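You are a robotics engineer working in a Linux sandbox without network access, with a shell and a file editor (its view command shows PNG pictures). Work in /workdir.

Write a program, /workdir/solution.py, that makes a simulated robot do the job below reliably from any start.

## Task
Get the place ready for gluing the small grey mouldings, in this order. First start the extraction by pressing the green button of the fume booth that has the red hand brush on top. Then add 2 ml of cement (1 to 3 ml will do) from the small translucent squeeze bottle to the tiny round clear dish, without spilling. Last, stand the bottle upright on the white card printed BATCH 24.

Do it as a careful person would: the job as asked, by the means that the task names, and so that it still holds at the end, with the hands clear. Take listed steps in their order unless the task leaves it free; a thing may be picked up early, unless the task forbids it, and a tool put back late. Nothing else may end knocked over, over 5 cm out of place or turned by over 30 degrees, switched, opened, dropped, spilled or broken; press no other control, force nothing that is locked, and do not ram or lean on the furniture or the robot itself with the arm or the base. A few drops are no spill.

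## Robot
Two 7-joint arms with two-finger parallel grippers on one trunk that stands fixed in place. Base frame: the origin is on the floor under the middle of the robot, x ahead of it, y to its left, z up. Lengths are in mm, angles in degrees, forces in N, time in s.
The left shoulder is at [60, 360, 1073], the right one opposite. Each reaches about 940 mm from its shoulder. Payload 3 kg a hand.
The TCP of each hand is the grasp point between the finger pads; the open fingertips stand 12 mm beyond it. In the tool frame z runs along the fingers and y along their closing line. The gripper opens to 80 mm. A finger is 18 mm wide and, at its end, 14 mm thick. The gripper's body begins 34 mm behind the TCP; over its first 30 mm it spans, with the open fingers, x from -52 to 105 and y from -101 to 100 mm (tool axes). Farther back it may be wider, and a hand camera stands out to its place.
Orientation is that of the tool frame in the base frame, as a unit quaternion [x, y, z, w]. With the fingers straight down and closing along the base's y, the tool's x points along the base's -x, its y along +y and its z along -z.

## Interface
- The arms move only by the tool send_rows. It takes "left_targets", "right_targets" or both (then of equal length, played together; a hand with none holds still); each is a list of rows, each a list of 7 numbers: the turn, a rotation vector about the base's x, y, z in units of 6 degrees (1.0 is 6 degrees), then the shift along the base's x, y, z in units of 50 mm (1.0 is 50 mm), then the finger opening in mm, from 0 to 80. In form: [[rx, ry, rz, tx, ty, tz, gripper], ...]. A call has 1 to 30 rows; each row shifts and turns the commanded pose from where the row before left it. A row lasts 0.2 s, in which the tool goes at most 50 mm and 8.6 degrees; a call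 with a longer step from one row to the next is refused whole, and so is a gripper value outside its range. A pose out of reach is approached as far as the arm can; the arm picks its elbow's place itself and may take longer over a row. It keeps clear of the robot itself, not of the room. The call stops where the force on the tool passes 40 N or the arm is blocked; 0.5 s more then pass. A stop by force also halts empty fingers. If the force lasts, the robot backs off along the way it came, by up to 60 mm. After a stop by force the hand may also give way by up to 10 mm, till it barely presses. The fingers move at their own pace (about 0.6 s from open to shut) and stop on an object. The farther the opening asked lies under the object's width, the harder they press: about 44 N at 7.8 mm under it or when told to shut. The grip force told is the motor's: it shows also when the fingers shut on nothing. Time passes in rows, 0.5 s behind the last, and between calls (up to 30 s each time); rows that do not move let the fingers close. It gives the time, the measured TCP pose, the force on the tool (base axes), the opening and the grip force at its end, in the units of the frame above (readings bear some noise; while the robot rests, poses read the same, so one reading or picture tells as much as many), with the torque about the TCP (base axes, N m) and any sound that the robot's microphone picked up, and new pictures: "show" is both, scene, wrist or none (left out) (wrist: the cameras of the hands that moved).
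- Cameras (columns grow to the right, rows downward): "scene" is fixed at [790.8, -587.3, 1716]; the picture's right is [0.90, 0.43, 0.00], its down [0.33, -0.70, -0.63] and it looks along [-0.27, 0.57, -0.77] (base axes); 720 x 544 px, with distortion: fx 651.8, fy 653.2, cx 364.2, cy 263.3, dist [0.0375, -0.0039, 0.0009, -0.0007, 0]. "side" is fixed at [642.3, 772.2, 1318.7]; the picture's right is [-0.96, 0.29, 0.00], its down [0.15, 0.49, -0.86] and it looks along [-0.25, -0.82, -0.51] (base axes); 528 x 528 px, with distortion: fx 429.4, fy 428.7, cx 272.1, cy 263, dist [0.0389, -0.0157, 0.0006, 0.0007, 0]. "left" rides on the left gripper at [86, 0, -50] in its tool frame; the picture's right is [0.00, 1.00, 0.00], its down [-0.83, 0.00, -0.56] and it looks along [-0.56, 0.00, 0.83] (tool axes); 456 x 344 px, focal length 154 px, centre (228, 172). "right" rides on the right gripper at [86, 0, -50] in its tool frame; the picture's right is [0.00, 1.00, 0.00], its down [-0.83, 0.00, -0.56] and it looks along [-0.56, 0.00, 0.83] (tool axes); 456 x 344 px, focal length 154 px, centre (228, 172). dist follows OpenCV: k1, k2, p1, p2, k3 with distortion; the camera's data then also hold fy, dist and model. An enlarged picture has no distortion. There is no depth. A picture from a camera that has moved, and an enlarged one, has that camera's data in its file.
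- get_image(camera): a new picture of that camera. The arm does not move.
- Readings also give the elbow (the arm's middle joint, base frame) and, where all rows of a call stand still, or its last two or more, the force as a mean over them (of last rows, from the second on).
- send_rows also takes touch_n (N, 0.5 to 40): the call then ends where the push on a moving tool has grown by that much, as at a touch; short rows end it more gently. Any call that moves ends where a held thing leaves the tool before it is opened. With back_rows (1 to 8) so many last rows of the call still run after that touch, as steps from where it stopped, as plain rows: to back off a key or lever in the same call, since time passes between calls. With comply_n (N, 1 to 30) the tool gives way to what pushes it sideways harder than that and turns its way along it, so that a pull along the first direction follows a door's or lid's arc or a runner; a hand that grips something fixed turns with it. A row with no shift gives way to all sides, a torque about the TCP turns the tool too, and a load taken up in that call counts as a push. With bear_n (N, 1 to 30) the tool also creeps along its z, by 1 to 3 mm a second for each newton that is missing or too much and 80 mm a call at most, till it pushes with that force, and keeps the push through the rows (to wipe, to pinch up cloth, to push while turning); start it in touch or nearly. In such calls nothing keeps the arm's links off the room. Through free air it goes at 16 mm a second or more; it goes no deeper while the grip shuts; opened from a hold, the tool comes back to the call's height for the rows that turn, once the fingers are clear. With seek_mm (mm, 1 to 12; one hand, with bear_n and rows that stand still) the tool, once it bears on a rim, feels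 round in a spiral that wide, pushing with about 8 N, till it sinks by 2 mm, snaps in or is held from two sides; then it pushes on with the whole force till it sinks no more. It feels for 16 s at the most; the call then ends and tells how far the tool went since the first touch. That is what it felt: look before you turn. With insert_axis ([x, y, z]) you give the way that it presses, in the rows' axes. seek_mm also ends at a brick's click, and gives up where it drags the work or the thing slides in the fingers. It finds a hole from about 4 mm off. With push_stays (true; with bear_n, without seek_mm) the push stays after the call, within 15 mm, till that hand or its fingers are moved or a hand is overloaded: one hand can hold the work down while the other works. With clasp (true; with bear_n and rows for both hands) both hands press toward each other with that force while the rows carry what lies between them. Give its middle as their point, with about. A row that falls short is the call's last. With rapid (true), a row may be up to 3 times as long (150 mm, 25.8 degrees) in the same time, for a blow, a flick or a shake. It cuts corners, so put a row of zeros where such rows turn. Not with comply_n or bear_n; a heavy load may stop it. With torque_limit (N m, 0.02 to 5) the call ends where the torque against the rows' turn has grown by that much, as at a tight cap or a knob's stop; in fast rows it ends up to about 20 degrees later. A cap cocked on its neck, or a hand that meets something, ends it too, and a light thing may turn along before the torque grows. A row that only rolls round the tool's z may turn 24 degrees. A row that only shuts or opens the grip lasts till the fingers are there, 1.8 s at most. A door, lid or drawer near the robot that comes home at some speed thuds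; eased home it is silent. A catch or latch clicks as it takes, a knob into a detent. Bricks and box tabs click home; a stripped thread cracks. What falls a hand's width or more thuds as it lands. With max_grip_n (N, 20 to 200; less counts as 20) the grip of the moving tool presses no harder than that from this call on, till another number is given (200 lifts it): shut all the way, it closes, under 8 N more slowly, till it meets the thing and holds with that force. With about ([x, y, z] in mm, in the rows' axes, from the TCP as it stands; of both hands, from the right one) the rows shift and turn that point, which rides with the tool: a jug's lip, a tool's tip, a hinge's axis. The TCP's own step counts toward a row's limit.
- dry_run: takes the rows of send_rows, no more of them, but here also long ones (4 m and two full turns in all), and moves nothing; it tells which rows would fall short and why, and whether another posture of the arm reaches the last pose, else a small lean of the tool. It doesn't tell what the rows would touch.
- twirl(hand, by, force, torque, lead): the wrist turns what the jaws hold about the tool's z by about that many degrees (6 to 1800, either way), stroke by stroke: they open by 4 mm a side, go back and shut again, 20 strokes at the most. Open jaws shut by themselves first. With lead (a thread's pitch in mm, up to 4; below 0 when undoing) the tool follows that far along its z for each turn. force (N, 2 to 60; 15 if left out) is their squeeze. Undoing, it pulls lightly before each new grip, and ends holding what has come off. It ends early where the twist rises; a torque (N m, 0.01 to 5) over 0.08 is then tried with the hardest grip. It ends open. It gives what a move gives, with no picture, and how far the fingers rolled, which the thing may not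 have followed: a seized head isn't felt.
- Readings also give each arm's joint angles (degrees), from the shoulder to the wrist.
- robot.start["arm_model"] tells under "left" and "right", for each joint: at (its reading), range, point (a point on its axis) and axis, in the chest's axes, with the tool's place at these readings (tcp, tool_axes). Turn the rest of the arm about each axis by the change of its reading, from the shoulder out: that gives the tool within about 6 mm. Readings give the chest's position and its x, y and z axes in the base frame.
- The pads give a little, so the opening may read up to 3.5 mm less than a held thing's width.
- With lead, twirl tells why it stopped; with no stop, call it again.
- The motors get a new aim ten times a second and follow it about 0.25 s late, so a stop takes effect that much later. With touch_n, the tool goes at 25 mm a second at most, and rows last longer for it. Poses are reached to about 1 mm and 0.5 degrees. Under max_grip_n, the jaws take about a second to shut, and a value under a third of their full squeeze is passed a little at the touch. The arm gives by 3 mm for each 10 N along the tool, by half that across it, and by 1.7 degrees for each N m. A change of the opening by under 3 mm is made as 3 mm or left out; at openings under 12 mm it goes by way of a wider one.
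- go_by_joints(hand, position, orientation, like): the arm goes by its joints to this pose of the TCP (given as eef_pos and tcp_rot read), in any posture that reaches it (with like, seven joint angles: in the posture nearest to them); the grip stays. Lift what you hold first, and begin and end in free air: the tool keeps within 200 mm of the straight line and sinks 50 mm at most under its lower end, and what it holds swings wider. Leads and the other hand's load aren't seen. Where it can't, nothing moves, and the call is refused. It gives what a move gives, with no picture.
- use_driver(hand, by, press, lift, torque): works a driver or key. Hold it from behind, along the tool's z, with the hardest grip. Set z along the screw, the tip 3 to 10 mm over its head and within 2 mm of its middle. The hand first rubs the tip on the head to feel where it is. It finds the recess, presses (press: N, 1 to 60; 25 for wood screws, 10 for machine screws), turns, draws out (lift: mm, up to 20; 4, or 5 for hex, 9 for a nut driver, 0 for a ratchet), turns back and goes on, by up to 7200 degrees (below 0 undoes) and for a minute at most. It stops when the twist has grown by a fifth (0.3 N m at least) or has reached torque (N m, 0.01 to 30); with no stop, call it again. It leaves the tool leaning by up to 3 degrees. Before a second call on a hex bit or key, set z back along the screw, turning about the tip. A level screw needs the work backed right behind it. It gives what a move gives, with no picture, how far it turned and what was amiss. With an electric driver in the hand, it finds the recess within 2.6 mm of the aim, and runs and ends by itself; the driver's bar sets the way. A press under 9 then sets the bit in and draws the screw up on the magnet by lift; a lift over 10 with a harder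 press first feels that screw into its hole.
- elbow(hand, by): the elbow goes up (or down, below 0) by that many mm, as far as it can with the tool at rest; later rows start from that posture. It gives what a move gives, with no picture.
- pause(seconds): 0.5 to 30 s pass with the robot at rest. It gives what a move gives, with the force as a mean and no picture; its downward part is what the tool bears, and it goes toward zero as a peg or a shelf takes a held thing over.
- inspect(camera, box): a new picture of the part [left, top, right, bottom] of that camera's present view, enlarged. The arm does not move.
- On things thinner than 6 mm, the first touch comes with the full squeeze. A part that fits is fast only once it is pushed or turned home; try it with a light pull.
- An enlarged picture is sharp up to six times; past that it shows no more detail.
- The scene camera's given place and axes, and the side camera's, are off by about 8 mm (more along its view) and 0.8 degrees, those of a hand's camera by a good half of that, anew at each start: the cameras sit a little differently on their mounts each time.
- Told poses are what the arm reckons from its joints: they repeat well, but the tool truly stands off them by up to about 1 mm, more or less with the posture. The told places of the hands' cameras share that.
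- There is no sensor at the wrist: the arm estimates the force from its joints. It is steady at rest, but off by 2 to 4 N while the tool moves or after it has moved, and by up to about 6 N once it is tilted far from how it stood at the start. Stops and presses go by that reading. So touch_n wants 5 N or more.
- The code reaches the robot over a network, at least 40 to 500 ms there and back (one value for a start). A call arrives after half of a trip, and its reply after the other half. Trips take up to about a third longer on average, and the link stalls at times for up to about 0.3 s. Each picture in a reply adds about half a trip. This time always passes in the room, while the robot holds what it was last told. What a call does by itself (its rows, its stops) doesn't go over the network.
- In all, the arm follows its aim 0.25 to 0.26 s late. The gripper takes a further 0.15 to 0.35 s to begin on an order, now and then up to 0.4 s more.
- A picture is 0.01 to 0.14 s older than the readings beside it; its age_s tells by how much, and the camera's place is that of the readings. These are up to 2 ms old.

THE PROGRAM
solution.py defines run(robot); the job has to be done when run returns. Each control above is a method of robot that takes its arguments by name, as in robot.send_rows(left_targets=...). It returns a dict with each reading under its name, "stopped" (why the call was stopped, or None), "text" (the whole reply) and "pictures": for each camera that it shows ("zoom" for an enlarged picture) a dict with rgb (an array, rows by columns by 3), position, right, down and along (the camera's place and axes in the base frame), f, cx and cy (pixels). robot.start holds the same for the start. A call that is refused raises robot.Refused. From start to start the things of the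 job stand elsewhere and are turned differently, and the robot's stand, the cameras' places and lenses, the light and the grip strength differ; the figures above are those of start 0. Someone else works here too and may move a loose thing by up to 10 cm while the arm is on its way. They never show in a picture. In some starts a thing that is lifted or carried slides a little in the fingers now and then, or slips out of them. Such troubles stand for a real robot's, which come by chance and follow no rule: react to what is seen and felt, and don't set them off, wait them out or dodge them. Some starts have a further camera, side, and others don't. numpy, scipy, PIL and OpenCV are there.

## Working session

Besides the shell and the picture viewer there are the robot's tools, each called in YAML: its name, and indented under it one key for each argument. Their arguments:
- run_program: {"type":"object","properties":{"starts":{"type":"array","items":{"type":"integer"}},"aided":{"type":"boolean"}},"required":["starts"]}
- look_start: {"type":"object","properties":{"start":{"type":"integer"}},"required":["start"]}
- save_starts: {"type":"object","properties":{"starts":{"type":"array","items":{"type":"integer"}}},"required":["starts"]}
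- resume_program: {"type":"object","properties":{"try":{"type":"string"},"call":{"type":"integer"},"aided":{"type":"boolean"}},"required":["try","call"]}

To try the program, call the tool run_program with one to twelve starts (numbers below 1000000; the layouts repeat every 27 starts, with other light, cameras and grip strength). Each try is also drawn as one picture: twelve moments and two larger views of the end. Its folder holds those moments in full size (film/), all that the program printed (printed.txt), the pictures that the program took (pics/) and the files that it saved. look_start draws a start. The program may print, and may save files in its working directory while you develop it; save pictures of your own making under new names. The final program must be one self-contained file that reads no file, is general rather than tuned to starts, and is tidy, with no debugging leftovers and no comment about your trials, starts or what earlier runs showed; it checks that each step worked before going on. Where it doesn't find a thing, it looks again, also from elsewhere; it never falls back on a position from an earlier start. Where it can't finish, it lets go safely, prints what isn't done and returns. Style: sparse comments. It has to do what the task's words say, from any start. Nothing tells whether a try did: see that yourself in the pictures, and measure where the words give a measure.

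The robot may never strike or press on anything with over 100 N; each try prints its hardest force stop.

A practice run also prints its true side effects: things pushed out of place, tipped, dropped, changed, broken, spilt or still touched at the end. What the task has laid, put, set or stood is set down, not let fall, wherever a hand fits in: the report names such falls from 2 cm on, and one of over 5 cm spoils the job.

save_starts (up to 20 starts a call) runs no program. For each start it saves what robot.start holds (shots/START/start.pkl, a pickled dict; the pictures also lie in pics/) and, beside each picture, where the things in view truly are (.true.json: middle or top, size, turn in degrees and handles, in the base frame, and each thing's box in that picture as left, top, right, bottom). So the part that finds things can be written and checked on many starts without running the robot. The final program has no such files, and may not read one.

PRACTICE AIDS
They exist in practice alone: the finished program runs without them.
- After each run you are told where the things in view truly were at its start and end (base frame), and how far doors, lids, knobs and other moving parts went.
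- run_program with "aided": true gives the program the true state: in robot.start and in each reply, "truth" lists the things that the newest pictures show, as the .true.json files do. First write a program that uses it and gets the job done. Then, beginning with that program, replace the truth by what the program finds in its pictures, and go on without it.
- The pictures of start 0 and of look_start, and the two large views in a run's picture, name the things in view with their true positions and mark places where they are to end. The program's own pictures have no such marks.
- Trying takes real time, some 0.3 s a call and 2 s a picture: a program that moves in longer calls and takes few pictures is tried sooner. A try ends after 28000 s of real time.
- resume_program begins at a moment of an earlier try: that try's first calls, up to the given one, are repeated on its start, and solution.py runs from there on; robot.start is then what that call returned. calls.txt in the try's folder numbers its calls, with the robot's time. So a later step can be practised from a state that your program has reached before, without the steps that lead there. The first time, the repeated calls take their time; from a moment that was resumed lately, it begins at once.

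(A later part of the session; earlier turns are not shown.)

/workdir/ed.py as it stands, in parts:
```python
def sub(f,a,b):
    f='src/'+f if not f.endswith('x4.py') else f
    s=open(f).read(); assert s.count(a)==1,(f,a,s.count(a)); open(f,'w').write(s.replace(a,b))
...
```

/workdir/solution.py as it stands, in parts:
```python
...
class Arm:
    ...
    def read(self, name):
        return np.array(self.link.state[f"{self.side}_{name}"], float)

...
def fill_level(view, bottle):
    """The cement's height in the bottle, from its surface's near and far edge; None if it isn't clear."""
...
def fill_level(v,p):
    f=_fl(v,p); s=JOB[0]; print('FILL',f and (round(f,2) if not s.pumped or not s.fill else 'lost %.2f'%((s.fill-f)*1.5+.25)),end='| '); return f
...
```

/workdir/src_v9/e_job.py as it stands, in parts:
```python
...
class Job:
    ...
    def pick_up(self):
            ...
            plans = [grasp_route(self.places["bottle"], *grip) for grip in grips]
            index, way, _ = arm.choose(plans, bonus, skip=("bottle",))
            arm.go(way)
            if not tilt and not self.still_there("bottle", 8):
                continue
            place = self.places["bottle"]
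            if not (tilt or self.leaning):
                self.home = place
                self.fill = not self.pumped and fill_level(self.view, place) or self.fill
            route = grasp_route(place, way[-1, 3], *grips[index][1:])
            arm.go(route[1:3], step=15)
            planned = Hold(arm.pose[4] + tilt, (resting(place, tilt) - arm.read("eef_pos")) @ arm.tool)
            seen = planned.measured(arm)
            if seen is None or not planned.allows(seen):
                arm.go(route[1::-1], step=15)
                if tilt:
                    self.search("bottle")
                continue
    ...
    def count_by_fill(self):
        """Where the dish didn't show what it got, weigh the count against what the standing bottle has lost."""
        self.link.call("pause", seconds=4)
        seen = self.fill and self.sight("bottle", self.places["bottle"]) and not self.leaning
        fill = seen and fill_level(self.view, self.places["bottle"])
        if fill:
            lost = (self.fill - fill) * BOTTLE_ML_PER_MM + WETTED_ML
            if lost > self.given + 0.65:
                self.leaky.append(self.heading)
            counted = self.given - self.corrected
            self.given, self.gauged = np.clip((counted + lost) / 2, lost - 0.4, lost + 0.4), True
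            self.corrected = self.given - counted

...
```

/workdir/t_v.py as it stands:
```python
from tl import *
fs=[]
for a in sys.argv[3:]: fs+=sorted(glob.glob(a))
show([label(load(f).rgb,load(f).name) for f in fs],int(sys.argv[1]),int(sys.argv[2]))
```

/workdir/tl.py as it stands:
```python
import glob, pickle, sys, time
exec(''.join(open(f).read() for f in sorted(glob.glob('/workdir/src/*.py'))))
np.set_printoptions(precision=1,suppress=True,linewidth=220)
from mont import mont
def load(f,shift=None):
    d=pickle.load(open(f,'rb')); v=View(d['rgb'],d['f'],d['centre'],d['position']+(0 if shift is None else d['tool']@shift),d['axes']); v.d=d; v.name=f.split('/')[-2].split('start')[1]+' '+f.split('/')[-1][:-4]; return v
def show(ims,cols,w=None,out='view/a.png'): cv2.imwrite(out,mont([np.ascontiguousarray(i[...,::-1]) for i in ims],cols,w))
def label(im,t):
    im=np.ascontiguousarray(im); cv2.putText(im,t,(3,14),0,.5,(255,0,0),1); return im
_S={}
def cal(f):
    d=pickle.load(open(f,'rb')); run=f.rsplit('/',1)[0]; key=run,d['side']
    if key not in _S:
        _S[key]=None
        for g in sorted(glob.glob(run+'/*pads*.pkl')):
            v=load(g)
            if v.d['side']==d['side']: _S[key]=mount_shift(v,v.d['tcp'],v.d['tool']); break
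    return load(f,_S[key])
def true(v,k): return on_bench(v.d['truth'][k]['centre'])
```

run_program:
  starts: [490,491,492,493,494,495,496,497,498,499,500,501]

```text
start 490: the program ran to its end; ended at 273 s after 185 calls; force stops 0; side effects: none; picture: runs/076_start490/film.png
truly, at the start (base frame, mm): green start button of the left fume booth middle [844.0, -163.0, 898.0], slid to -0.0 (shut 0.0, open 4.0); squeeze bottle of plastic cement middle [523.0, 483.0, 791.0], turned 66.0 degrees; clear cement dish middle [522.0, 130.0, 753.0], turned 31.0 degrees; batch card middle [468.0, 240.0, 751.0], turned -62.0 degrees; red stop button of the left fume booth middle [844.0, -169.0, 985.0], slid to -0.0 (shut 0.0, open 4.0); cone peg middle [586.0, 254.0, 752.0], turned 150.0 degrees; cone peg middle [606.0, 270.0, 752.0], turned -70.0 degrees; cone peg middle [602.0, 251.0, 752.0], turned 160.0 degrees; cone peg middle [594.0, 238.0, 752.0], turned -30.0 degrees; cone peg middle [586.0, 223.0, 752.0], turned 70.0 degrees; cone peg middle [620.0, 272.0, 752.0], turned 10.0 degrees; cone peg middle [615.0, 245.0, 752.0], turned -10.0 degrees; cone peg middle [607.0, 231.0, 752.0], turned 25.0 degrees; cone peg middle [632.0, 258.0, 752.0], turned -120.0 degrees; cone peg middle [609.0, 213.0, 752.0], turned -140.0 degrees; cone peg middle [630.0, 242.0, 752.0], turned 110.0 degrees
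truly, at the end (base frame, mm): green start button of the left fume booth middle [844.0, -163.0, 898.0], slid to -0.0 (shut 0.0, open 4.0); squeeze bottle of plastic cement middle [468.0, 239.0, 794.0], turned -141.0 degrees; clear cement dish middle [522.0, 130.0, 753.0], turned 31.0 degrees; batch card middle [468.0, 240.0, 751.0], turned -62.0 degrees
truly, parts that move: green start button of the left fume booth slides from 0 (shut) to 4 (open) mm: -0 at the start, -0 to 3.7 on the way, -0 at the end; red stop button of the left fume booth slides from 0 (shut) to 4 (open) mm: -0 at the start, -0 to -0 on the way, -0 at the end; fan speed knob of the left fume booth turns from 0 (shut) to 120 (open) degrees: 0 at the start, 0 to 0 on the way, 0 at the end
survey| 42 b 0.32 [524.  483.1] | 47 c 0.67 [468.5 239.7] | 53 d 0.71 [522.4 130.4] | 60 b 0.52 [523.6 482.4] | 64 b 0.35 [522.9 482.8] | FILL 23.95| .18.7 j+0.8 .j-0.3 ......90 d 0.67 [522.2 130.1] | 
DOSE h255 l0 L 4.7| (10.1) 17.7 (12.7) .>17.8 L None| (12.4) h2.6 p69 [-35.7   0.2  13.6]|>18.4 L None| (12.9) .18.6 given 0.67/0.67| ....137 d 0.42 [522.5 129.5] | 
DOSE h-165 l0 (12.6) .>18.2 given 1.00/1.00| j+3.0 j+2.0 .........touch 0.7| .183 b 0.31 [522.8 482. ] | 188 b 0.33 [522.8 482.2] | FILL lost 1.38| 189 b 0.34 [522.8 482.1] | .19.1 .........215 d 0.62 [522. 130.] | 
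DOSE h255 l0 L 6.2| (13.3) .>18.5 L 6.7| (12.7) .>18.1 L 7.5| given 2.14/1.64| ..j-0.1 252 c 0.56 [468.2 239.5] | j+0.3 .touch 0.9| .263 b 0.31 [468.1 238.7] | 268 b 0.30 [468.2 238.8] | FILL lost 2.12| Done: the extraction is on, about 2.1 ml were added, and the bottle stands on the card.

start 491: the program ran to its end; ended at 179 s after 109 calls; force stops 0; side effects: none; picture: runs/076_start491/film.png
truly, at the start (base frame, mm): green start button of the left fume booth middle [844.0, -213.0, 898.0], slid to -0.0 (shut 0.0, open 4.0); squeeze bottle of plastic cement middle [568.0, 270.0, 791.0], turned -58.0 degrees; clear cement dish middle [638.0, 97.0, 753.0], turned -171.0 degrees; batch card middle [450.0, 183.0, 751.0], turned 156.0 degrees; cone peg middle [586.0, 204.0, 752.0], turned 150.0 degrees; plain-headed moulding middle [650.0, 277.0, 754.0], turned -65.0 degrees; cone peg middle [602.0, 201.0, 752.0], turned 160.0 degrees; cone peg middle [594.0, 187.0, 752.0], turned -30.0 degrees; cone peg middle [615.0, 195.0, 752.0], turned -10.0 degrees; small moulding middle [674.0, 333.0, 752.0], turned -40.0 degrees; cone peg middle [586.0, 173.0, 752.0], turned 70.0 degrees; cone peg middle [607.0, 181.0, 752.0], turned 25.0 degrees; cone peg middle [630.0, 192.0, 752.0], turned 110.0 degrees; cone peg middle [609.0, 163.0, 752.0], turned -140.0 degrees; sheet of paper with paint spots middle [908.0, 405.0, 1060.0], its own corners [[854.0, 456.0, 1060.0], [862.0, 346.0, 1060.0], [962.0, 353.0, 1060.0], [954.0, 463.0, 1060.0]], 100% lying open; crumpled tape scrap middle [757.0, 185.0, 753.0], turned -125.0 degrees
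truly, at the end (base frame, mm): green start button of the left fume booth middle [844.0, -213.0, 898.0], slid to -0.0 (shut 0.0, open 4.0); squeeze bottle of plastic cement middle [450.0, 182.0, 794.0], turned -96.0 degrees; clear cement dish middle [638.0, 97.0, 753.0], turned -171.0 degrees; batch card middle [450.0, 183.0, 751.0], turned 156.0 degrees
truly, parts that move: green start button of the left fume booth slides from 0 (shut) to 4 (open) mm: -0 at the start, -0 to 3.6 on the way, -0 at the end; red stop button of the left fume booth slides from 0 (shut) to 4 (open) mm: -0 at the start, -0 to -0 on the way, -0 at the end; fan speed knob of the left fume booth turns from 0 (shut) to 120 (open) degrees: 0 at the start, 0 to 0 on the way, 0 at the end
survey| 39 b 0.35 [569.3 270.8] | 43 c 0.71 [450.4 183.6] | 48 d 0.72 [638.7  98. ] | 54 b 0.35 [569.  270.3] | 60 b 0.32 [567.9 269.9] | FILL 24.05| .16.9 ..j+2.0 ....87 d 0.75 [637.8  97. ] | 
DOSE h-360 l0 L 4.8| (14.2) .>21.6 L None| (13.8) .>20.5 L 6.0| (14.4) .>20.9 L 5.6| (14.0) .>21.0 L 6.5| (13.8) .>21.1 L 7.2| given 1.75/2.09| ...j+0.7 .159 c 0.64 [449.9 182.7] | ..touch 0.4| .171 b 0.37 [449.6 182. ] | 176 b 0.37 [449.7 182.4] | FILL lost 1.97| Done: the extraction is on, about 1.8 ml were added, and the bottle stands on the card.

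start 492: the program ran to its end; ended at 212 s after 121 calls; force stops 0; side effects: none; picture: runs/076_start492/film.png
truly, at the start (base frame, mm): green start button of the left fume booth middle [894.0, -363.0, 898.0], slid to -0.0 (shut 0.0, open 4.0); squeeze bottle of plastic cement middle [597.0, 59.0, 791.0], turned 99.0 degrees; clear cement dish middle [785.0, 255.0, 753.0], turned 41.0 degrees; batch card middle [363.0, 234.0, 751.0], turned 28.0 degrees; sheet of paper with paint spots middle [958.0, 255.0, 1060.0], its own corners [[904.0, 306.0, 1060.0], [912.0, 196.0, 1060.0], [1012.0, 203.0, 1060.0], [1004.0, 313.0, 1060.0]], 100% lying open; plain-headed moulding middle [700.0, 127.0, 754.0], turned -65.0 degrees; cone peg middle [682.0, 58.0, 752.0], turned -120.0 degrees; cone peg middle [665.0, 45.0, 752.0], turned -10.0 degrees; cone peg middle [680.0, 42.0, 752.0], turned 110.0 degrees; cone peg middle [657.0, 31.0, 752.0], turned 25.0 degrees; cone peg middle [659.0, 13.0, 752.0], turned -140.0 degrees
truly, at the end (base frame, mm): green start button of the left fume booth middle [894.0, -363.0, 898.0], slid to -0.0 (shut 0.0, open 4.0); squeeze bottle of plastic cement middle [363.0, 234.0, 794.0], turned 144.0 degrees; clear cement dish middle [785.0, 255.0, 753.0], turned 41.0 degrees; batch card middle [363.0, 234.0, 751.0], turned 28.0 degrees
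truly, parts that move: green start button of the left fume booth slides from 0 (shut) to 4 (open) mm: -0 at the start, -0 to 4 on the way, -0 at the end; red stop button of the left fume booth slides from 0 (shut) to 4 (open) mm: -0 at the start, -0 to -0 on the way, -0 at the end; fan speed knob of the left fume booth turns from 0 (shut) to 120 (open) degrees: 0 at the start, 0 to 0 on the way, 0 at the end
survey| 47 b 0.48 [598.1  59.7] | 52 c 0.74 [364.  234.3] | 61 d 0.69 [784.7 254.7] | 66 b 0.51 [597.4  58.9] | 70 b 0.35 [596.9  58.9] | FILL 24.1| .19.3 .......93 d 0.67 [784.4 254.1] | 
DOSE h75 l8 L 3.6| (18.6) 19.3 (12.2) .>20.2 L None| (12.7) .>19.9 L None| (13.1) .>19.4 L 4.9| (13.0) .>19.4 L 5.4| (12.3) .>20.2 L 6.0| (12.6) .>19.5 L 6.7| given 2.26/2.56| ........189 c 0.69 [363.1 234.3] | ..touch 0.0| .202 b 0.34 [363.8 233.6] | 208 b 0.32 [364.  233.6] | FILL lost 0.70| Done: the extraction is on, about 2.3 ml were added, and the bottle stands on the card.

start 493: the program ran to its end; ended at 164 s after 100 calls; force stops 0; side effects: none; picture: runs/076_start493/film.png
truly, at the start (base frame, mm): green start button of the left fume booth middle [411.0, -783.0, 898.0], slid to -0.0 (shut 0.0, open 4.0); squeeze bottle of plastic cement middle [536.0, -177.0, 791.0], turned -142.0 degrees; clear cement dish middle [388.0, -242.0, 753.0], turned 122.0 degrees; batch card middle [482.0, 11.0, 751.0], turned 17.0 degrees; black-headed moulding middle [385.0, -462.0, 754.0], turned 155.0 degrees; black-headed moulding middle [390.0, -478.0, 754.0], turned 65.0 degrees; black-headed moulding middle [405.0, -451.0, 754.0], turned 105.0 degrees; black-headed moulding middle [394.0, -495.0, 754.0], turned 125.0 degrees; black-headed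 moulding middle [425.0, -449.0, 754.0], turned 65.0 degrees; black-headed moulding middle [393.0, -516.0, 754.0], turned -175.0 degrees; black-headed moulding middle [445.0, -455.0, 754.0], turned 15.0 degrees; black-headed moulding middle [389.0, -537.0, 754.0], turned 35.0 degrees; black-headed moulding middle [465.0, -470.0, 754.0], turned 115.0 degrees; red stop button of the left fume booth middle [407.0, -787.0, 985.0], slid to -0.0 (shut 0.0, open 4.0); black-headed moulding middle [410.0, -548.0, 754.0], turned -125.0 degrees; black-headed moulding middle [425.0, -548.0, 754.0], turned -105.0 degrees
truly, at the end (base frame, mm): green start button of the left fume booth middle [411.0, -783.0, 898.0], slid to -0.0 (shut 0.0, open 4.0); squeeze bottle of plastic cement middle [481.0, 12.0, 794.0], turned 52.0 degrees; clear cement dish middle [388.0, -242.0, 753.0], turned 122.0 degrees; batch card middle [482.0, 11.0, 751.0], turned 17.0 degrees; red stop button of the left fume booth middle [407.0, -787.0, 985.0], slid to -0.0 (shut 0.0, open 4.0)
truly, parts that move: green start button of the left fume booth slides from 0 (shut) to 4 (open) mm: -0 at the start, -0 to 4 on the way, -0 at the end; red stop button of the left fume booth slides from 0 (shut) to 4 (open) mm: -0 at the start, -0 to -0 on the way, -0 at the end; fan speed knob of the left fume booth turns from 0 (shut) to 120 (open) degrees: 0 at the start, 0 to 0 on the way, 0 at the end
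survey| 45 b 0.63 [ 536.1 -177.5] | 49 c 0.71 [482.6  10.4] | 55 d 0.80 [ 387.7 -242.1] | 60 b 0.59 [ 536.1 -177.4] | 65 b 0.34 [ 535.9 -177. ] | FILL 24.0| .17.9 ......84 d 0.72 [ 387.4 -241.2] | 
DOSE h-60 l0 L 4.8| (11.7) .>18.8 L None| (11.9) .>17.7 L None| (11.0) .>17.7 L 6.4| (11.9) .>18.2 L 7.2| given 1.75/1.55| ...143 c 0.67 [480.8  11.3] | ..touch 0.0| .155 b 0.39 [481.   11.6] | 160 b 0.39 [481.3  11.7] | FILL lost 1.07| Done: the extraction is on, about 1.8 ml were added, and the bottle stands on the card.

start 494: the program ran to its end; ended at 171 s after 118 calls; force stops 0; side effects: none; picture: runs/076_start494/film.png
truly, at the start (base frame, mm): green start button of the left fume booth middle [894.0, -263.0, 898.0], slid to -0.0 (shut 0.0, open 4.0); squeeze bottle of plastic cement middle [609.0, 203.0, 791.0], turned 43.0 degrees; clear cement dish middle [810.0, 221.0, 753.0], turned 3.0 degrees; batch card middle [415.0, 310.0, 751.0], turned 154.0 degrees; plain-headed moulding middle [700.0, 227.0, 754.0], turned -65.0 degrees; black-headed moulding middle [668.0, -17.0, 754.0], turned 110.0 degrees; black-headed moulding middle [655.0, -33.0, 754.0], turned 150.0 degrees; crumpled tape scrap middle [807.0, 135.0, 753.0], turned -125.0 degrees; blue dispensing needle middle [798.0, 118.0, 753.0], turned -148.0 degrees; black-headed moulding middle [649.0, -55.0, 754.0], turned -160.0 degrees
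truly, at the end (base frame, mm): green start button of the left fume booth middle [894.0, -263.0, 898.0], slid to -0.0 (shut 0.0, open 4.0); squeeze bottle of plastic cement middle [416.0, 309.0, 794.0], turned -3.0 degrees; clear cement dish middle [810.0, 221.0, 753.0], turned 3.0 degrees; batch card middle [415.0, 310.0, 751.0], turned 154.0 degrees
truly, parts that move: green start button of the left fume booth slides from 0 (shut) to 4 (open) mm: -0 at the start, -0 to 3.7 on the way, -0 at the end; red stop button of the left fume booth slides from 0 (shut) to 4 (open) mm: -0 at the start, -0 to -0 on the way, -0 at the end; fan speed knob of the left fume booth turns from 0 (shut) to 120 (open) degrees: 0 at the start, 0 to 0 on the way, 0 at the end; thumb key of the lighter slides from 0 (shut) to 5 (open) mm: -0 at the start, -0 to -0 on the way, -0 at the end
survey| 39 b 0.49 [608.9 203.6] | 43 c 0.73 [415.6 310. ] | 50 d 0.67 [809.7 220.9] | 56 b 0.43 [608.6 203. ] | 58 b 0.30 [609.2 203. ] | FILL 24.25| .18.5 ......75 d 0.70 [809.8 220.6] | 
DOSE h-90 l4 L 4.2| (7.7) 19.2 (10.1) 19.0 (12.1) .>18.9 L None| (12.3) .>19.1 L None| (12.1) .>18.8 L 6.1| (11.5) .>19.5 L 6.0| (12.2) .>18.6 L 7.2| given 2.19/2.08| ........152 c 0.68 [414.6 309.6] | ..touch 0.2| .162 b 0.36 [415.8 309.2] | 167 b 0.35 [415.9 309.1] | FILL lost 2.05| Done: the extraction is on, about 2.2 ml were added, and the bottle stands on the card.

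start 495: the program ran to its end; ended at 200 s after 118 calls; force stops 0; side effects: none; picture: runs/076_start495/film.png
truly, at the start (base frame, mm): green start button of the left fume booth middle [794.0, -163.0, 898.0], slid to -0.0 (shut 0.0, open 4.0); squeeze bottle of plastic cement middle [461.0, 362.0, 791.0], turned 138.0 degrees; clear cement dish middle [420.0, 270.0, 753.0], turned -88.0 degrees; batch card middle [310.0, 366.0, 751.0], turned 4.0 degrees; beige tray of sorted mouldings middle [617.0, -591.0, 759.0], turned -96.0 degrees; cone peg middle [536.0, 254.0, 752.0], turned 150.0 degrees; cone peg middle [556.0, 270.0, 752.0], turned -70.0 degrees; cone peg middle [552.0, 251.0, 752.0], turned 160.0 degrees; cone peg middle [570.0, 272.0, 752.0], turned 10.0 degrees; cone peg middle [544.0, 238.0, 752.0], turned -30.0 degrees; plain-headed moulding middle [600.0, 327.0, 754.0], turned -65.0 degrees; cone peg middle [565.0, 245.0, 752.0], turned -10.0 degrees; cone peg middle [582.0, 258.0, 752.0], turned -120.0 degrees; cone peg middle [536.0, 223.0, 752.0], turned 70.0 degrees; cone peg middle [557.0, 231.0, 752.0], turned 25.0 degrees; cone peg middle [580.0, 242.0, 752.0], turned 110.0 degrees
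truly, at the end (base frame, mm): green start button of the left fume booth middle [794.0, -163.0, 898.0], slid to -0.0 (shut 0.0, open 4.0); squeeze bottle of plastic cement middle [309.0, 366.0, 794.0], turned -12.0 degrees; clear cement dish middle [420.0, 270.0, 753.0], turned -88.0 degrees; batch card middle [310.0, 366.0, 751.0], turned 4.0 degrees
truly, parts that move: green start button of the left fume booth slides from 0 (shut) to 4 (open) mm: -0 at the start, -0 to 3.6 on the way, -0 at the end; red stop button of the left fume booth slides from 0 (shut) to 4 (open) mm: -0 at the start, -0 to -0 on the way, -0 at the end; fan speed knob of the left fume booth turns from 0 (shut) to 120 (open) degrees: 0 at the start, 0 to 0 on the way, 0 at the end
survey| 44 b 0.34 [461.7 360.5] | 47 c 0.74 [311.  365.2] | 53 d 0.62 [420.9 268.9] | 59 b 0.48 [461.9 360.7] | 64 b 0.23 [462.  362.2] | FILL 24.15| .18.7 ......89 d 0.55 [420.1 269. ] | 
DOSE h-255 l0 L 4.8| (10.3) 17.8 (12.7) .>18.4 L None| (12.7) .>18.1 L None| (13.3) .>18.1 L 6.5| (13.1) .>18.2 L 6.6| (12.8) .>18.2 L 7.1| (12.8) .>18.5 L 7.1| (12.5) .>17.8 L 7.4| given 1.90/2.24| ....179 c 0.70 [310.1 365.5] | ..touch 0.2| .191 b 0.38 [308.9 365.2] | 196 b 0.38 [308.9 364.9] | FILL lost 1.67| Done: the extraction is on, about 1.9 ml were added, and the bottle stands on the card.

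start 496: the program ran to its end; ended at 194 s after 103 calls; force stops 0; side effects: none; picture: runs/076_start496/film.png
truly, at the start (base frame, mm): green start button of the left fume booth middle [894.0, -163.0, 898.0], slid to -0.0 (shut 0.0, open 4.0); squeeze bottle of plastic cement middle [622.0, 393.0, 791.0], turned 19.0 degrees; clear cement dish middle [784.0, 321.0, 753.0], turned 58.0 degrees; batch card middle [528.0, 222.0, 751.0], turned -87.0 degrees; cone peg middle [636.0, 254.0, 752.0], turned 150.0 degrees; cone peg middle [636.0, 223.0, 752.0], turned 70.0 degrees; cone peg middle [644.0, 238.0, 752.0], turned -30.0 degrees; cone peg middle [652.0, 251.0, 752.0], turned 160.0 degrees; cone peg middle [656.0, 270.0, 752.0], turned -70.0 degrees; cone peg middle [657.0, 231.0, 752.0], turned 25.0 degrees; cone peg middle [659.0, 213.0, 752.0], turned -140.0 degrees; cone peg middle [665.0, 245.0, 752.0], turned -10.0 degrees; cone peg middle [670.0, 272.0, 752.0], turned 10.0 degrees; cone peg middle [682.0, 258.0, 752.0], turned -120.0 degrees; cone peg middle [680.0, 242.0, 752.0], turned 110.0 degrees; plain-headed moulding middle [700.0, 327.0, 754.0], turned -65.0 degrees
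truly, at the end (base frame, mm): green start button of the left fume booth middle [894.0, -163.0, 898.0], slid to -0.0 (shut 0.0, open 4.0); squeeze bottle of plastic cement middle [526.0, 221.0, 794.0], turned -177.0 degrees; clear cement dish middle [784.0, 321.0, 753.0], turned 58.0 degrees; batch card middle [528.0, 222.0, 751.0], turned -87.0 degrees
truly, parts that move: green start button of the left fume booth slides from 0 (shut) to 4 (open) mm: -0 at the start, -0 to 3.7 on the way, -0 at the end; red stop button of the left fume booth slides from 0 (shut) to 4 (open) mm: -0 at the start, -0 to -0 on the way, -0 at the end; fan speed knob of the left fume booth turns from 0 (shut) to 120 (open) degrees: 0 at the start, 0 to 0 on the way, 0 at the end; thumb key of the lighter slides from 0 (shut) to 5 (open) mm: -0 at the start, -0 to -0 on the way, -0 at the end
survey| 49 b 0.53 [622.7 394.1] | 53 c 0.70 [529.6 223.6] | 61 d 0.74 [785.3 322.4] | 69 b 0.48 [622.8 394.3] | 73 b 0.44 [623.2 394.6] | FILL 24.0| .19.7 .......98 d 0.75 [784.6 322.5] | 
DOSE h60 l0 L 4.9| (13.1) .>19.9 L 5.1| (13.3) .>19.6 L None| (13.0) .>19.8 L 6.6| (12.6) .>19.9 L 7.3| given 1.75/1.63| ....169 c 0.65 [527.8 222.7] | ..touch 0.6| .184 b 0.38 [527.1 222.2] | 190 b 0.36 [526.7 222.1] | FILL lost 1.67| Done: the extraction is on, about 1.8 ml were added, and the bottle stands on the card.

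start 497: the program ran to its end; ended at 186 s after 126 calls; force stops 0; side effects: none; picture: runs/076_start497/film.png
truly, at the start (base frame, mm): green start button of the left fume booth middle [794.0, -163.0, 898.0], slid to -0.0 (shut 0.0, open 4.0); squeeze bottle of plastic cement middle [548.0, 447.0, 791.0], turned 179.0 degrees; clear cement dish middle [561.0, 377.0, 753.0], turned -178.0 degrees; batch card middle [331.0, 387.0, 751.0], turned 129.0 degrees; red stop button of the left fume booth middle [794.0, -169.0, 985.0], slid to -0.0 (shut 0.0, open 4.0); black-headed moulding middle [549.0, 45.0, 754.0], turned -160.0 degrees; sheet of paper with paint spots middle [858.0, 455.0, 1060.0], its own corners [[804.0, 506.0, 1060.0], [812.0, 396.0, 1060.0], [912.0, 403.0, 1060.0], [904.0, 513.0, 1060.0]], 100% lying open; black-headed moulding middle [564.0, 38.0, 754.0], turned 110.0 degrees; plain-headed moulding middle [600.0, 327.0, 754.0], turned -65.0 degrees; black-headed moulding middle [578.0, 29.0, 754.0], turned 170.0 degrees; black-headed moulding middle [592.0, 13.0, 754.0], turned -130.0 degrees; black-headed moulding middle [555.0, 67.0, 754.0], turned 150.0 degrees; black-headed moulding middle [604.0, -5.0, 754.0], turned 80.0 degrees; black-headed moulding middle [568.0, 83.0, 754.0], turned 110.0 degrees; black-headed moulding middle [627.0, 2.0, 754.0], turned -80.0 degrees; cone peg middle [536.0, 254.0, 752.0], turned 150.0 degrees
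truly, at the end (base frame, mm): green start button of the left fume booth middle [794.0, -163.0, 898.0], slid to -0.0 (shut 0.0, open 4.0); squeeze bottle of plastic cement middle [331.0, 387.0, 794.0], turned -117.0 degrees; clear cement dish middle [561.0, 377.0, 753.0], turned -178.0 degrees; batch card middle [331.0, 387.0, 751.0], turned 129.0 degrees
truly, parts that move: green start button of the left fume booth slides from 0 (shut) to 4 (open) mm: -0 at the start, -0 to 3.7 on the way, -0 at the end; red stop button of the left fume booth slides from 0 (shut) to 4 (open) mm: -0 at the start, -0 to -0 on the way, -0 at the end; fan speed knob of the left fume booth turns from 0 (shut) to 120 (open) degrees: 0 at the start, 0 to 0 on the way, 0 at the end; thumb key of the lighter slides from 0 (shut) to 5 (open) mm: -0 at the start, -0 to -0 on the way, -0 at the end
survey| 39 b 0.50 [548.3 446.5] | 43 c 0.78 [331.8 386.6] | 49 d 0.70 [561.9 376.9] | 54 b 0.49 [548.2 446.9] | 60 b 0.43 [548.2 446.9] | FILL 24.3| .18.3 ......78 d 0.75 [561.2 376.7] | 
DOSE h45 l0 L 4.3| (7.4) 18.2 (9.8) 18.2 (11.8) .>17.9 L None| (11.5) .>17.7 L None| (11.5) .>18.1 L 6.0| (11.5) .>18.2 L 6.8| given 1.83/1.54| ....141 c 0.62 [331.  387.7] | ..touch 0.6| .152 b 0.42 [314.1 383.4] d17| 154 b 0.42 [314.1 383.6] | .18.4 ...166 c 0.58 [331.4 387.2] | ..touch 1.0| .177 b 0.41 [331.  387.2] | 182 b 0.41 [330.9 387.4] | FILL lost 1.75| Done: the extraction is on, about 1.8 ml were added, and the bottle stands on the card.

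start 498: the program ran to its end; ended at 180 s after 106 calls; force stops 0; side effects: none; picture: runs/076_start498/film.png
truly, at the start (base frame, mm): green start button of the left fume booth middle [894.0, -213.0, 898.0], slid to -0.0 (shut 0.0, open 4.0); squeeze bottle of plastic cement middle [593.0, 116.0, 791.0], turned 45.0 degrees; clear cement dish middle [677.0, 122.0, 753.0], turned -152.0 degrees; batch card middle [468.0, 440.0, 751.0], turned 100.0 degrees; red stop button of the left fume booth middle [894.0, -219.0, 985.0], slid to -0.0 (shut 0.0, open 4.0); big blue parts bin middle [689.0, -307.0, 790.0], turned -95.0 degrees; cone peg middle [636.0, 204.0, 752.0], turned 150.0 degrees; cone peg middle [636.0, 173.0, 752.0], turned 70.0 degrees; cone peg middle [644.0, 187.0, 752.0], turned -30.0 degrees; cone peg middle [652.0, 201.0, 752.0], turned 160.0 degrees; cone peg middle [656.0, 220.0, 752.0], turned -70.0 degrees; cone peg middle [657.0, 181.0, 752.0], turned 25.0 degrees; cone peg middle [659.0, 163.0, 752.0], turned -140.0 degrees; cone peg middle [665.0, 195.0, 752.0], turned -10.0 degrees; cone peg middle [670.0, 221.0, 752.0], turned 10.0 degrees; fan speed knob of the left fume booth middle [891.0, -219.0, 820.0], turned to 0.0 degrees (shut 0.0, open 120.0)
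truly, at the end (base frame, mm): green start button of the left fume booth middle [894.0, -213.0, 898.0], slid to -0.0 (shut 0.0, open 4.0); squeeze bottle of plastic cement middle [468.0, 440.0, 794.0], turned -90.0 degrees; clear cement dish middle [677.0, 122.0, 753.0], turned -152.0 degrees; batch card middle [468.0, 440.0, 751.0], turned 100.0 degrees
truly, parts that move: green start button of the left fume booth slides from 0 (shut) to 4 (open) mm: -0 at the start, -0 to 3.8 on the way, -0 at the end; red stop button of the left fume booth slides from 0 (shut) to 4 (open) mm: -0 at the start, -0 to -0 on the way, -0 at the end; fan speed knob of the left fume booth turns from 0 (shut) to 120 (open) degrees: 0 at the start, 0 to 0 on the way, 0 at the end
survey| 44 b 0.47 [592.8 116.3] | 49 c 0.73 [468.8 440.4] | 56 d 0.68 [677.2 122.9] | 61 b 0.47 [593.2 116.6] | 66 b 0.32 [592.2 115.2] | FILL 24.85| .22.3 ......88 d 0.68 [676.9 121.4] | 
DOSE h-135 l0 L 4.6| (21.8) 21.7 (13.6) .>20.9 L None| (13.6) .>21.0 L 5.9| (14.3) .>21.3 L 6.6| (13.8) .>21.5 L 7.1| given 1.83/1.76| ......159 c 0.59 [468.2 440.6] | ..notouch -0.9| .172 b 0.33 [469.2 440.6] | 177 b 0.33 [469.  440.4] | FILL lost 1.67| Done: the extraction is on, about 1.8 ml were added, and the bottle stands on the card.

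start 499: the program ran to its end; ended at 184 s after 109 calls; force stops 0; side effects: none; picture: runs/076_start499/film.png
truly, at the start (base frame, mm): green start button of the left fume booth middle [844.0, -263.0, 898.0], slid to -0.0 (shut 0.0, open 4.0); squeeze bottle of plastic cement middle [596.0, 289.0, 791.0], turned -151.0 degrees; clear cement dish middle [507.0, 90.0, 753.0], turned -92.0 degrees; batch card middle [387.0, 335.0, 751.0], turned 67.0 degrees; plain-headed moulding middle [650.0, 227.0, 754.0], turned -65.0 degrees; cone peg middle [606.0, 170.0, 752.0], turned -70.0 degrees; cone peg middle [620.0, 171.0, 752.0], turned 10.0 degrees; cone peg middle [586.0, 154.0, 752.0], turned 150.0 degrees; cone peg middle [632.0, 158.0, 752.0], turned -120.0 degrees; cone peg middle [602.0, 151.0, 752.0], turned 160.0 degrees; cone peg middle [615.0, 145.0, 752.0], turned -10.0 degrees; cone peg middle [630.0, 142.0, 752.0], turned 110.0 degrees; cone peg middle [594.0, 137.0, 752.0], turned -30.0 degrees; cone peg middle [607.0, 131.0, 752.0], turned 25.0 degrees; cone peg middle [586.0, 123.0, 752.0], turned 70.0 degrees; cone peg middle [609.0, 113.0, 752.0], turned -140.0 degrees
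truly, at the end (base frame, mm): green start button of the left fume booth middle [844.0, -263.0, 898.0], slid to -0.0 (shut 0.0, open 4.0); squeeze bottle of plastic cement middle [386.0, 335.0, 794.0], turned 75.0 degrees; clear cement dish middle [507.0, 90.0, 753.0], turned -92.0 degrees; batch card middle [387.0, 335.0, 751.0], turned 67.0 degrees
truly, parts that move: green start button of the left fume booth slides from 0 (shut) to 4 (open) mm: -0 at the start, -0 to 4 on the way, -0 at the end; red stop button of the left fume booth slides from 0 (shut) to 4 (open) mm: -0 at the start, -0 to -0 on the way, -0 at the end; fan speed knob of the left fume booth turns from 0 (shut) to 120 (open) degrees: 0 at the start, 0 to 0 on the way, 0 at the end
survey| 42 b 0.49 [595.9 289.8] | 46 c 0.67 [388.  336.1] | 53 d 0.76 [507.8  91.9] | 59 b 0.51 [596. 290.] | 65 b 0.36 [595.1 289.5] | FILL 24.45| .19.4 j+0.1 .....88 d 0.72 [507.6  91.1] | 
DOSE h-180 l0 L 4.4| (19.6) 19.0 (12.6) .>19.3 L None| (12.7) .>19.6 L None| (12.9) .>19.9 L 6.1| (12.6) .>19.4 L 6.6| (12.6) .>19.1 L 7.6| given 2.34/2.03| .....163 c 0.58 [386.3 335.5] | ..touch -0.3| .176 b 0.37 [386.7 335.8] | 181 b 0.34 [387.  335.6] | FILL lost 3.32| Done: the extraction is on, about 2.3 ml were added, and the bottle stands on the card.

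start 500: the program ran to its end; ended at 335 s after 196 calls; force stops 0; side effects: none; picture: runs/076_start500/film.png
truly, at the start (base frame, mm): green start button of the left fume booth middle [844.0, -163.0, 898.0], slid to -0.0 (shut 0.0, open 4.0); squeeze bottle of plastic cement middle [585.0, 164.0, 791.0], turned 124.0 degrees; clear cement dish middle [649.0, 461.0, 753.0], turned 143.0 degrees; batch card middle [388.0, 247.0, 751.0], turned 77.0 degrees; red stop button of the left fume booth middle [844.0, -169.0, 985.0], slid to -0.0 (shut 0.0, open 4.0); big blue parts bin middle [639.0, -257.0, 790.0], turned -95.0 degrees; fan speed knob of the left fume booth middle [841.0, -169.0, 820.0], turned to 0.0 degrees (shut 0.0, open 120.0); cone peg middle [586.0, 254.0, 752.0], turned 150.0 degrees; cone peg middle [606.0, 270.0, 752.0], turned -70.0 degrees; cone peg middle [602.0, 251.0, 752.0], turned 160.0 degrees; cone peg middle [594.0, 237.0, 752.0], turned -30.0 degrees; cone peg middle [620.0, 271.0, 752.0], turned 10.0 degrees; cone peg middle [586.0, 223.0, 752.0], turned 70.0 degrees; cone peg middle [615.0, 245.0, 752.0], turned -10.0 degrees; cone peg middle [607.0, 231.0, 752.0], turned 25.0 degrees; cone peg middle [632.0, 258.0, 752.0], turned -120.0 degrees
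truly, at the end (base frame, mm): green start button of the left fume booth middle [844.0, -163.0, 898.0], slid to -0.0 (shut 0.0, open 4.0); squeeze bottle of plastic cement middle [388.0, 247.0, 794.0], turned -10.0 degrees; clear cement dish middle [649.0, 461.0, 753.0], turned 143.0 degrees; batch card middle [388.0, 247.0, 751.0], turned 77.0 degrees
truly, parts that move: green start button of the left fume booth slides from 0 (shut) to 4 (open) mm: -0 at the start, -0 to 3.6 on the way, -0 at the end; red stop button of the left fume booth slides from 0 (shut) to 4 (open) mm: -0 at the start, -0 to -0 on the way, -0 at the end; fan speed knob of the left fume booth turns from 0 (shut) to 120 (open) degrees: 0 at the start, 0 to 0 on the way, 0 at the end
survey| 45 b 0.52 [586.8 165.2] | 49 c 0.75 [390.6 247.6] | 55 d 0.50 [650.8 462. ] | 62 b 0.38 [586.7 166.3] | 67 b 0.38 [584.8 164.8] | FILL 23.95| .20.2 .......93 d 0.47 [649.7 460.5] | 
DOSE h-330 l0 L None| (8.6) 20.7 (10.7) 20.2 (11.2) .>20.9 given 0.58/0.58| .....touch 0.2| .149 b 0.36 [583.6 164.3] | 154 b 0.36 [583.7 164.4] | FILL lost 0.62| 156 b 0.37 [583.7 164. ] | .21.6 .......182 d 0.27 [649.7 460.7] | 
DOSE h-330 l0 L None| (9.3) 20.4 (9.1) 21.0 (12.8) .>21.2 given 1.11/1.09| .....notouch -0.2| .237 b 0.37 [583.  163.9] | 242 b 0.37 [582.7 164.5] | FILL lost 1.15| 244 b 0.37 [582.7 164.4] | .21.3 .......270 d 0.28 [650.3 460. ] | 
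DOSE h-330 l0 L None| (7.0) 20.5 (10.6) 20.4 (13.1) .>20.2 given 1.54/1.51| .....313 c 0.69 [388.5 247.5] | ..touch 0.3| .327 b 0.37 [389.7 247.9] | 332 b 0.37 [389.3 248. ] | FILL lost 1.97| Done: the extraction is on, about 1.5 ml were added, and the bottle stands on the card.

start 501: the program ran to its end; ended at 207 s after 140 calls; force stops 0; side effects: none; picture: runs/076_start501/film.png
truly, at the start (base frame, mm): green start button of the left fume booth middle [844.0, -263.0, 898.0], slid to -0.0 (shut 0.0, open 4.0); squeeze bottle of plastic cement middle [520.0, 344.0, 791.0], turned 100.0 degrees; clear cement dish middle [732.0, 264.0, 753.0], turned 100.0 degrees; batch card middle [391.0, 217.0, 751.0], turned -21.0 degrees; red stop button of the left fume booth middle [844.0, -269.0, 985.0], slid to -0.0 (shut 0.0, open 4.0); big blue parts bin middle [639.0, -357.0, 790.0], turned -95.0 degrees; sheet of paper with paint spots middle [908.0, 355.0, 1060.0], its own corners [[854.0, 406.0, 1060.0], [862.0, 296.0, 1060.0], [962.0, 303.0, 1060.0], [954.0, 413.0, 1060.0]], 100% lying open; black-headed moulding middle [654.0, -105.0, 754.0], turned 80.0 degrees; black-headed moulding middle [642.0, -87.0, 754.0], turned -130.0 degrees; black-headed moulding middle [628.0, -71.0, 754.0], turned 170.0 degrees; black-headed moulding middle [677.0, -98.0, 754.0], turned -80.0 degrees; black-headed moulding middle [613.0, -62.0, 754.0], turned 110.0 degrees; black-headed moulding middle [599.0, -55.0, 754.0], turned -160.0 degrees; black-headed moulding middle [688.0, -87.0, 754.0], turned -60.0 degrees; black-headed moulding middle [605.0, -33.0, 754.0], turned 150.0 degrees; black-headed moulding middle [706.0, -82.0, 754.0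], turned 30.0 degrees
truly, at the end (base frame, mm): green start button of the left fume booth middle [844.0, -263.0, 898.0], slid to -0.0 (shut 0.0, open 4.0); squeeze bottle of plastic cement middle [390.0, 218.0, 794.0], turned 115.0 degrees; clear cement dish middle [732.0, 264.0, 753.0], turned 100.0 degrees; batch card middle [391.0, 217.0, 751.0], turned -21.0 degrees
truly, parts that move: green start button of the left fume booth slides from 0 (shut) to 4 (open) mm: -0 at the start, -0 to 3.6 on the way, -0 at the end; red stop button of the left fume booth slides from 0 (shut) to 4 (open) mm: -0 at the start, -0 to -0 on the way, -0 at the end; fan speed knob of the left fume booth turns from 0 (shut) to 120 (open) degrees: 0 at the start, 0 to 0 on the way, 0 at the end; thumb key of the lighter slides from 0 (shut) to 5 (open) mm: -0 at the start, -0 to -0 on the way, -0 at the end
survey| 45 b 0.40 [519.8 343.2] | 49 c 0.70 [390.4 216.5] | 56 d 0.70 [731.4 264.2] | 63 b 0.48 [518.9 344.3] | 66 b 0.38 [519.4 344.4] | FILL 24.5| .20.1 ........87 d 0.71 [731.7 264.3] | 
DOSE h75 l0 L 4.2| (6.8) 20.6 (10.6) 20.2 (12.9) .>20.8 L None| (12.6) .>21.0 L None| (13.1) .>20.7 L None| (13.2) .>20.7 L None| given 1.88/1.88| ......touch -0.1| .164 b 0.38 [519.8 344.8] | 168 b 0.39 [519.8 345.1] | FILL lost 1.75| 170 b 0.37 [519.8 344.9] | .21.1 .......186 c 0.60 [390.4 218. ] | ..touch 0.0| .198 b 0.36 [389.4 218.6] | 203 b 0.38 [389.6 218.8] | FILL lost 1.75| Done: the extraction is on, about 1.8 ml were added, and the bottle stands on the card.
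```

```bash
cd /workdir && ls runs/076_start497/*.pkl | tail -16 | xargs -n1 basename | tr '\n' ' '; grep -n "" runs/076_start497/calls.txt | sed -n 92,112p | cut -c1-100; python - <<'EOF'
import pickle,glob,numpy as np
np.set_printoptions(precision=1,suppress=True)
for f in sorted(glob.glob('runs/076_start497/*.pkl'))[-18:-6]:
    d=pickle.load(open(f,'rb')); print(f[-14:],d['tcp'],d['opening'],d.get('hold'),d.get('place'))
EOF
```

```text
29_card.pkl 30_hold.pkl 31_hold.pkl 32_hold.pkl 33_bottle.pkl 34_bottle.pkl 35_hold.pkl 36_hold.pkl 37_hold.pkl 38_hold.pkl 39_card.pkl 40_hold.pkl 41_hold.pkl 42_hold.pkl 43_bottle.pkl 44_bottle.pkl 92:92 142.9 s send_rows
93:93 143.0 s inspect
94:94 144.4 s send_rows
95:95 144.4 s inspect
96:96 147.6 s send_rows
97:97 147.7 s inspect
98:98 150.1 s send_rows
99:99 151.3 s send_rows
100:100 152.2 s send_rows
101:101 152.3 s inspect
102:102 153.7 s send_rows
103:103 153.8 s inspect
104:104 156.9 s send_rows
105:105 156.9 s inspect
106:106 160.8 s send_rows
107:107 161.7 s send_rows
108:108 161.8 s inspect
109:109 164.2 s send_rows
110:110 164.3 s inspect
111:111 165.7 s send_rows
112:112 165.8 s inspect
97/27_hold.pkl [377.6 310.1 810.1] 41.2 (np.float64(65.92345084074367), array([-34.3,  -0.2,  16.2])) None
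97/28_hold.pkl [353.4 308.9 809.4] 41.2 (np.float64(65.92345084074367), array([-34.3,  -0.2,  16.2])) None
97/29_card.pkl [353.4 308.9 809.4] 41.2 None [331.  387.7 750. ]
97/30_hold.pkl [344.3 340.4 809.8] 41.2 (np.float64(65.92345084074367), array([-34.3,  -0.1,  16.2])) None
97/31_hold.pkl [331.4 386.9 809.6] 41.2 (np.float64(65.92345084074367), array([-34.3,  -0.2,  16.2])) None
97/32_hold.pkl [332.  386.9 790.5] 41.2 (np.float64(65.92345084074367), array([-34.3,  -0.2,  16.2])) None
/33_bottle.pkl [357.4 290.1 830.7] 79.9 None [314.1 383.4 750. ]
/34_bottle.pkl [340.7 287.3 829.5] 79.9 None [314.1 383.6 750. ]
97/35_hold.pkl [314.4 382.8 791.3] 79.9 (np.float64(66.14582092714686), array([-35.6,  -0.3,  16.7])) None
97/36_hold.pkl [314.1 383.4 809.3] 41.2 (np.float64(66.14582092714686), array([-34.8,   0. ,  15.9])) None
97/37_hold.pkl [333.  346.9 810.4] 41.6 (np.float64(66.14582092714686), array([-34.8,   0.1,  15.9])) None
97/38_hold.pkl [351.4 309.9 810.6] 41.6 (np.float64(66.14582092714686), array([-34.8,   0.1,  15.9])) None
```

```bash
cd /workdir && python t_v.py 3 420 runs/076_start497/29_card.pkl runs/076_start497/32_hold.pkl runs/076_start497/33_bottle.pkl runs/076_start497/39_card.pkl runs/076_start497/42_hold.pkl runs/076_start497/43_bottle.pkl
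```

```text
(no output)
```

View /workdir/view/a.png

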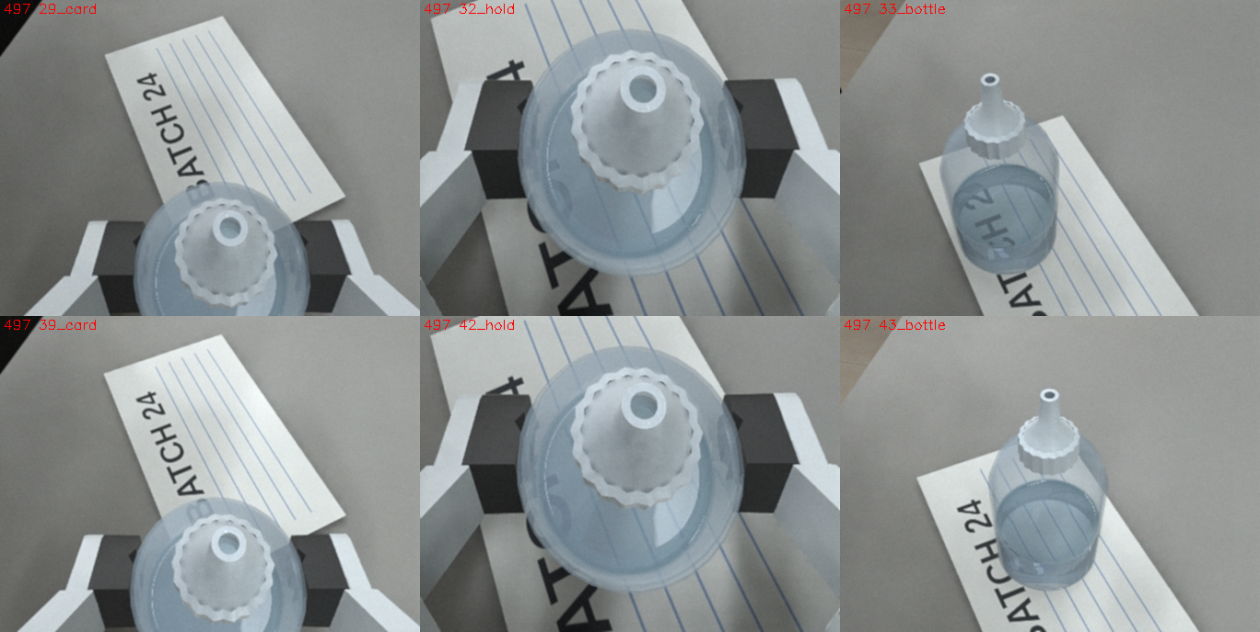

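```bash
cd /workdir && cat > p.py <<'EOF'
from ed import *
f='e_job.py'
sub(f,'''                self.fill = not self.pumped and fill_level(self.view, place) or self.fill
''','''                if not self.pumped:
                    self.fill = fill_level(self.view, place) or self.fill
''')
sub(f,'''            if lost > self.given + 0.65:
                self.leaky.append(self.heading)
            counted = self.given - self.corrected
''','''            if lost > self.given + 0.65:
                self.leaky.append(self.heading)
            counted = self.given - self.corrected
''')
EOF
python p.py; python build.py; python - <<'EOF'
import ast,re,collections
s=open('solution.py').read(); t=ast.parse(s)
names=collections.Counter(re.findall(r'[A-Za-z_]\w*',s))
defs=set()
for n in ast.walk(t):
    if isinstance(n,(ast.FunctionDef,ast.ClassDef)): defs.add(n.name)
    if isinstance(n,ast.Name) and isinstance(n.ctx,ast.Store): defs.add(n.id)
    if isinstance(n,ast.Attribute) and isinstance(n.ctx,ast.Store): defs.add(n.attr)
print('once:',[d for d in defs if names[d]<2])
for fn in ast.walk(t):
    if isinstance(fn,ast.FunctionDef):
        st={n.id for n in ast.walk(fn) if isinstance(n,ast.Name) and isinstance(n.ctx,ast.Store)}|{a.arg for a in fn.args.args}
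        ld={n.id for n in ast.walk(fn) if isinstance(n,ast.Name) and isinstance(n.ctx,ast.Load)}
        u=st-ld-{'_','self'}
        if u: print(fn.name,u)
print(len(s.splitlines()),max(map(len,s.splitlines())))
EOF
grep -n "#" solution.py; grep -n "open(\|pickle\|truth\|print" solution.py
```

```text
once: []
1378 120
11:# Lengths in mm, angles in degrees. A pose is (x, y, z, heading, pitch): the heading points to the
12:# hand camera's side, and the pitch swings the fingers from straight down toward the heading.
157:# Outline of the hand without its fingers in tool axes, as balls (x, y, z, radius).
408:# An open finger's pad as the camera sees it: mm across and down from the TCP, square to the sight.
503:# The booth, measured from its green button's face: ahead into the booth, to the left, over the bench.
510:# Round things as (height, radius) circles.
731:# How to score a thing; its radius and height; the grid's step from afar and from near; the least
732:# score from near; how many places are worth a look.
741:GRIPS = ((66.0, 38.0), (63.0, 41.0))  # the hand's pitch, and the TCP's height on the bottle
742:CARRY, FIRM = 20.0, 20.0  # the foot's height on the way; the grip's force
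743:LOOK_TILT, DRY_TILT, READY_TILT, WET_TILT = 38.0, 80.0, 95.5, 101.5  # cement comes from about 99 degrees on
744:POUR_SHORT = 11.0  # the nozzle stays so far short of the dish's middle, as the jet carries on
746:WETTED_ML = 0.25  # the shaken cement stands that much higher on the bottle's wall
748:PORTION = 0.4  # given between two checks where mouldings hide the dish's level, as they may take up room in it
786:        # A standing bottle shows the camera's bias, unless it leans; readings count once the tip has jumped.
808:    EASED, HIGHEST_EASED = 12.6, 14.5  # the gripper ignores a smaller stroke; a larger one overshoots the dish
879:    # The extraction
965:    # Finding the things on the bench
1044:        # Less is asked of a thing that shows up just where it was before.
1085:    # Handling the bottle
1203:    # The cement
1213:        # The bottle may be moved meanwhile, so it is looked at again before the hand comes down.
1311:            # A first thin film hides the level, and so does a dish that is brim full.
1335:    # The card
117:    """What stands about, as footprints with a top and a bottom height over the bench."""
626:    """How well a bright rectangle of the card's size, with dark print on it, lies round each point."""
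892:        print(f"The {arm.side} hand's camera is used at its told place.")
1365:                print(f"While clearing the hand: {failure}.")
1376:            print(f"Not done: {', '.join(name for name, _ in steps[index:])}; {failure}.")
1378:    print(f"Done: the extraction is on, about {job.given:.1f} ml were added, and the bottle stands on the card.")
```

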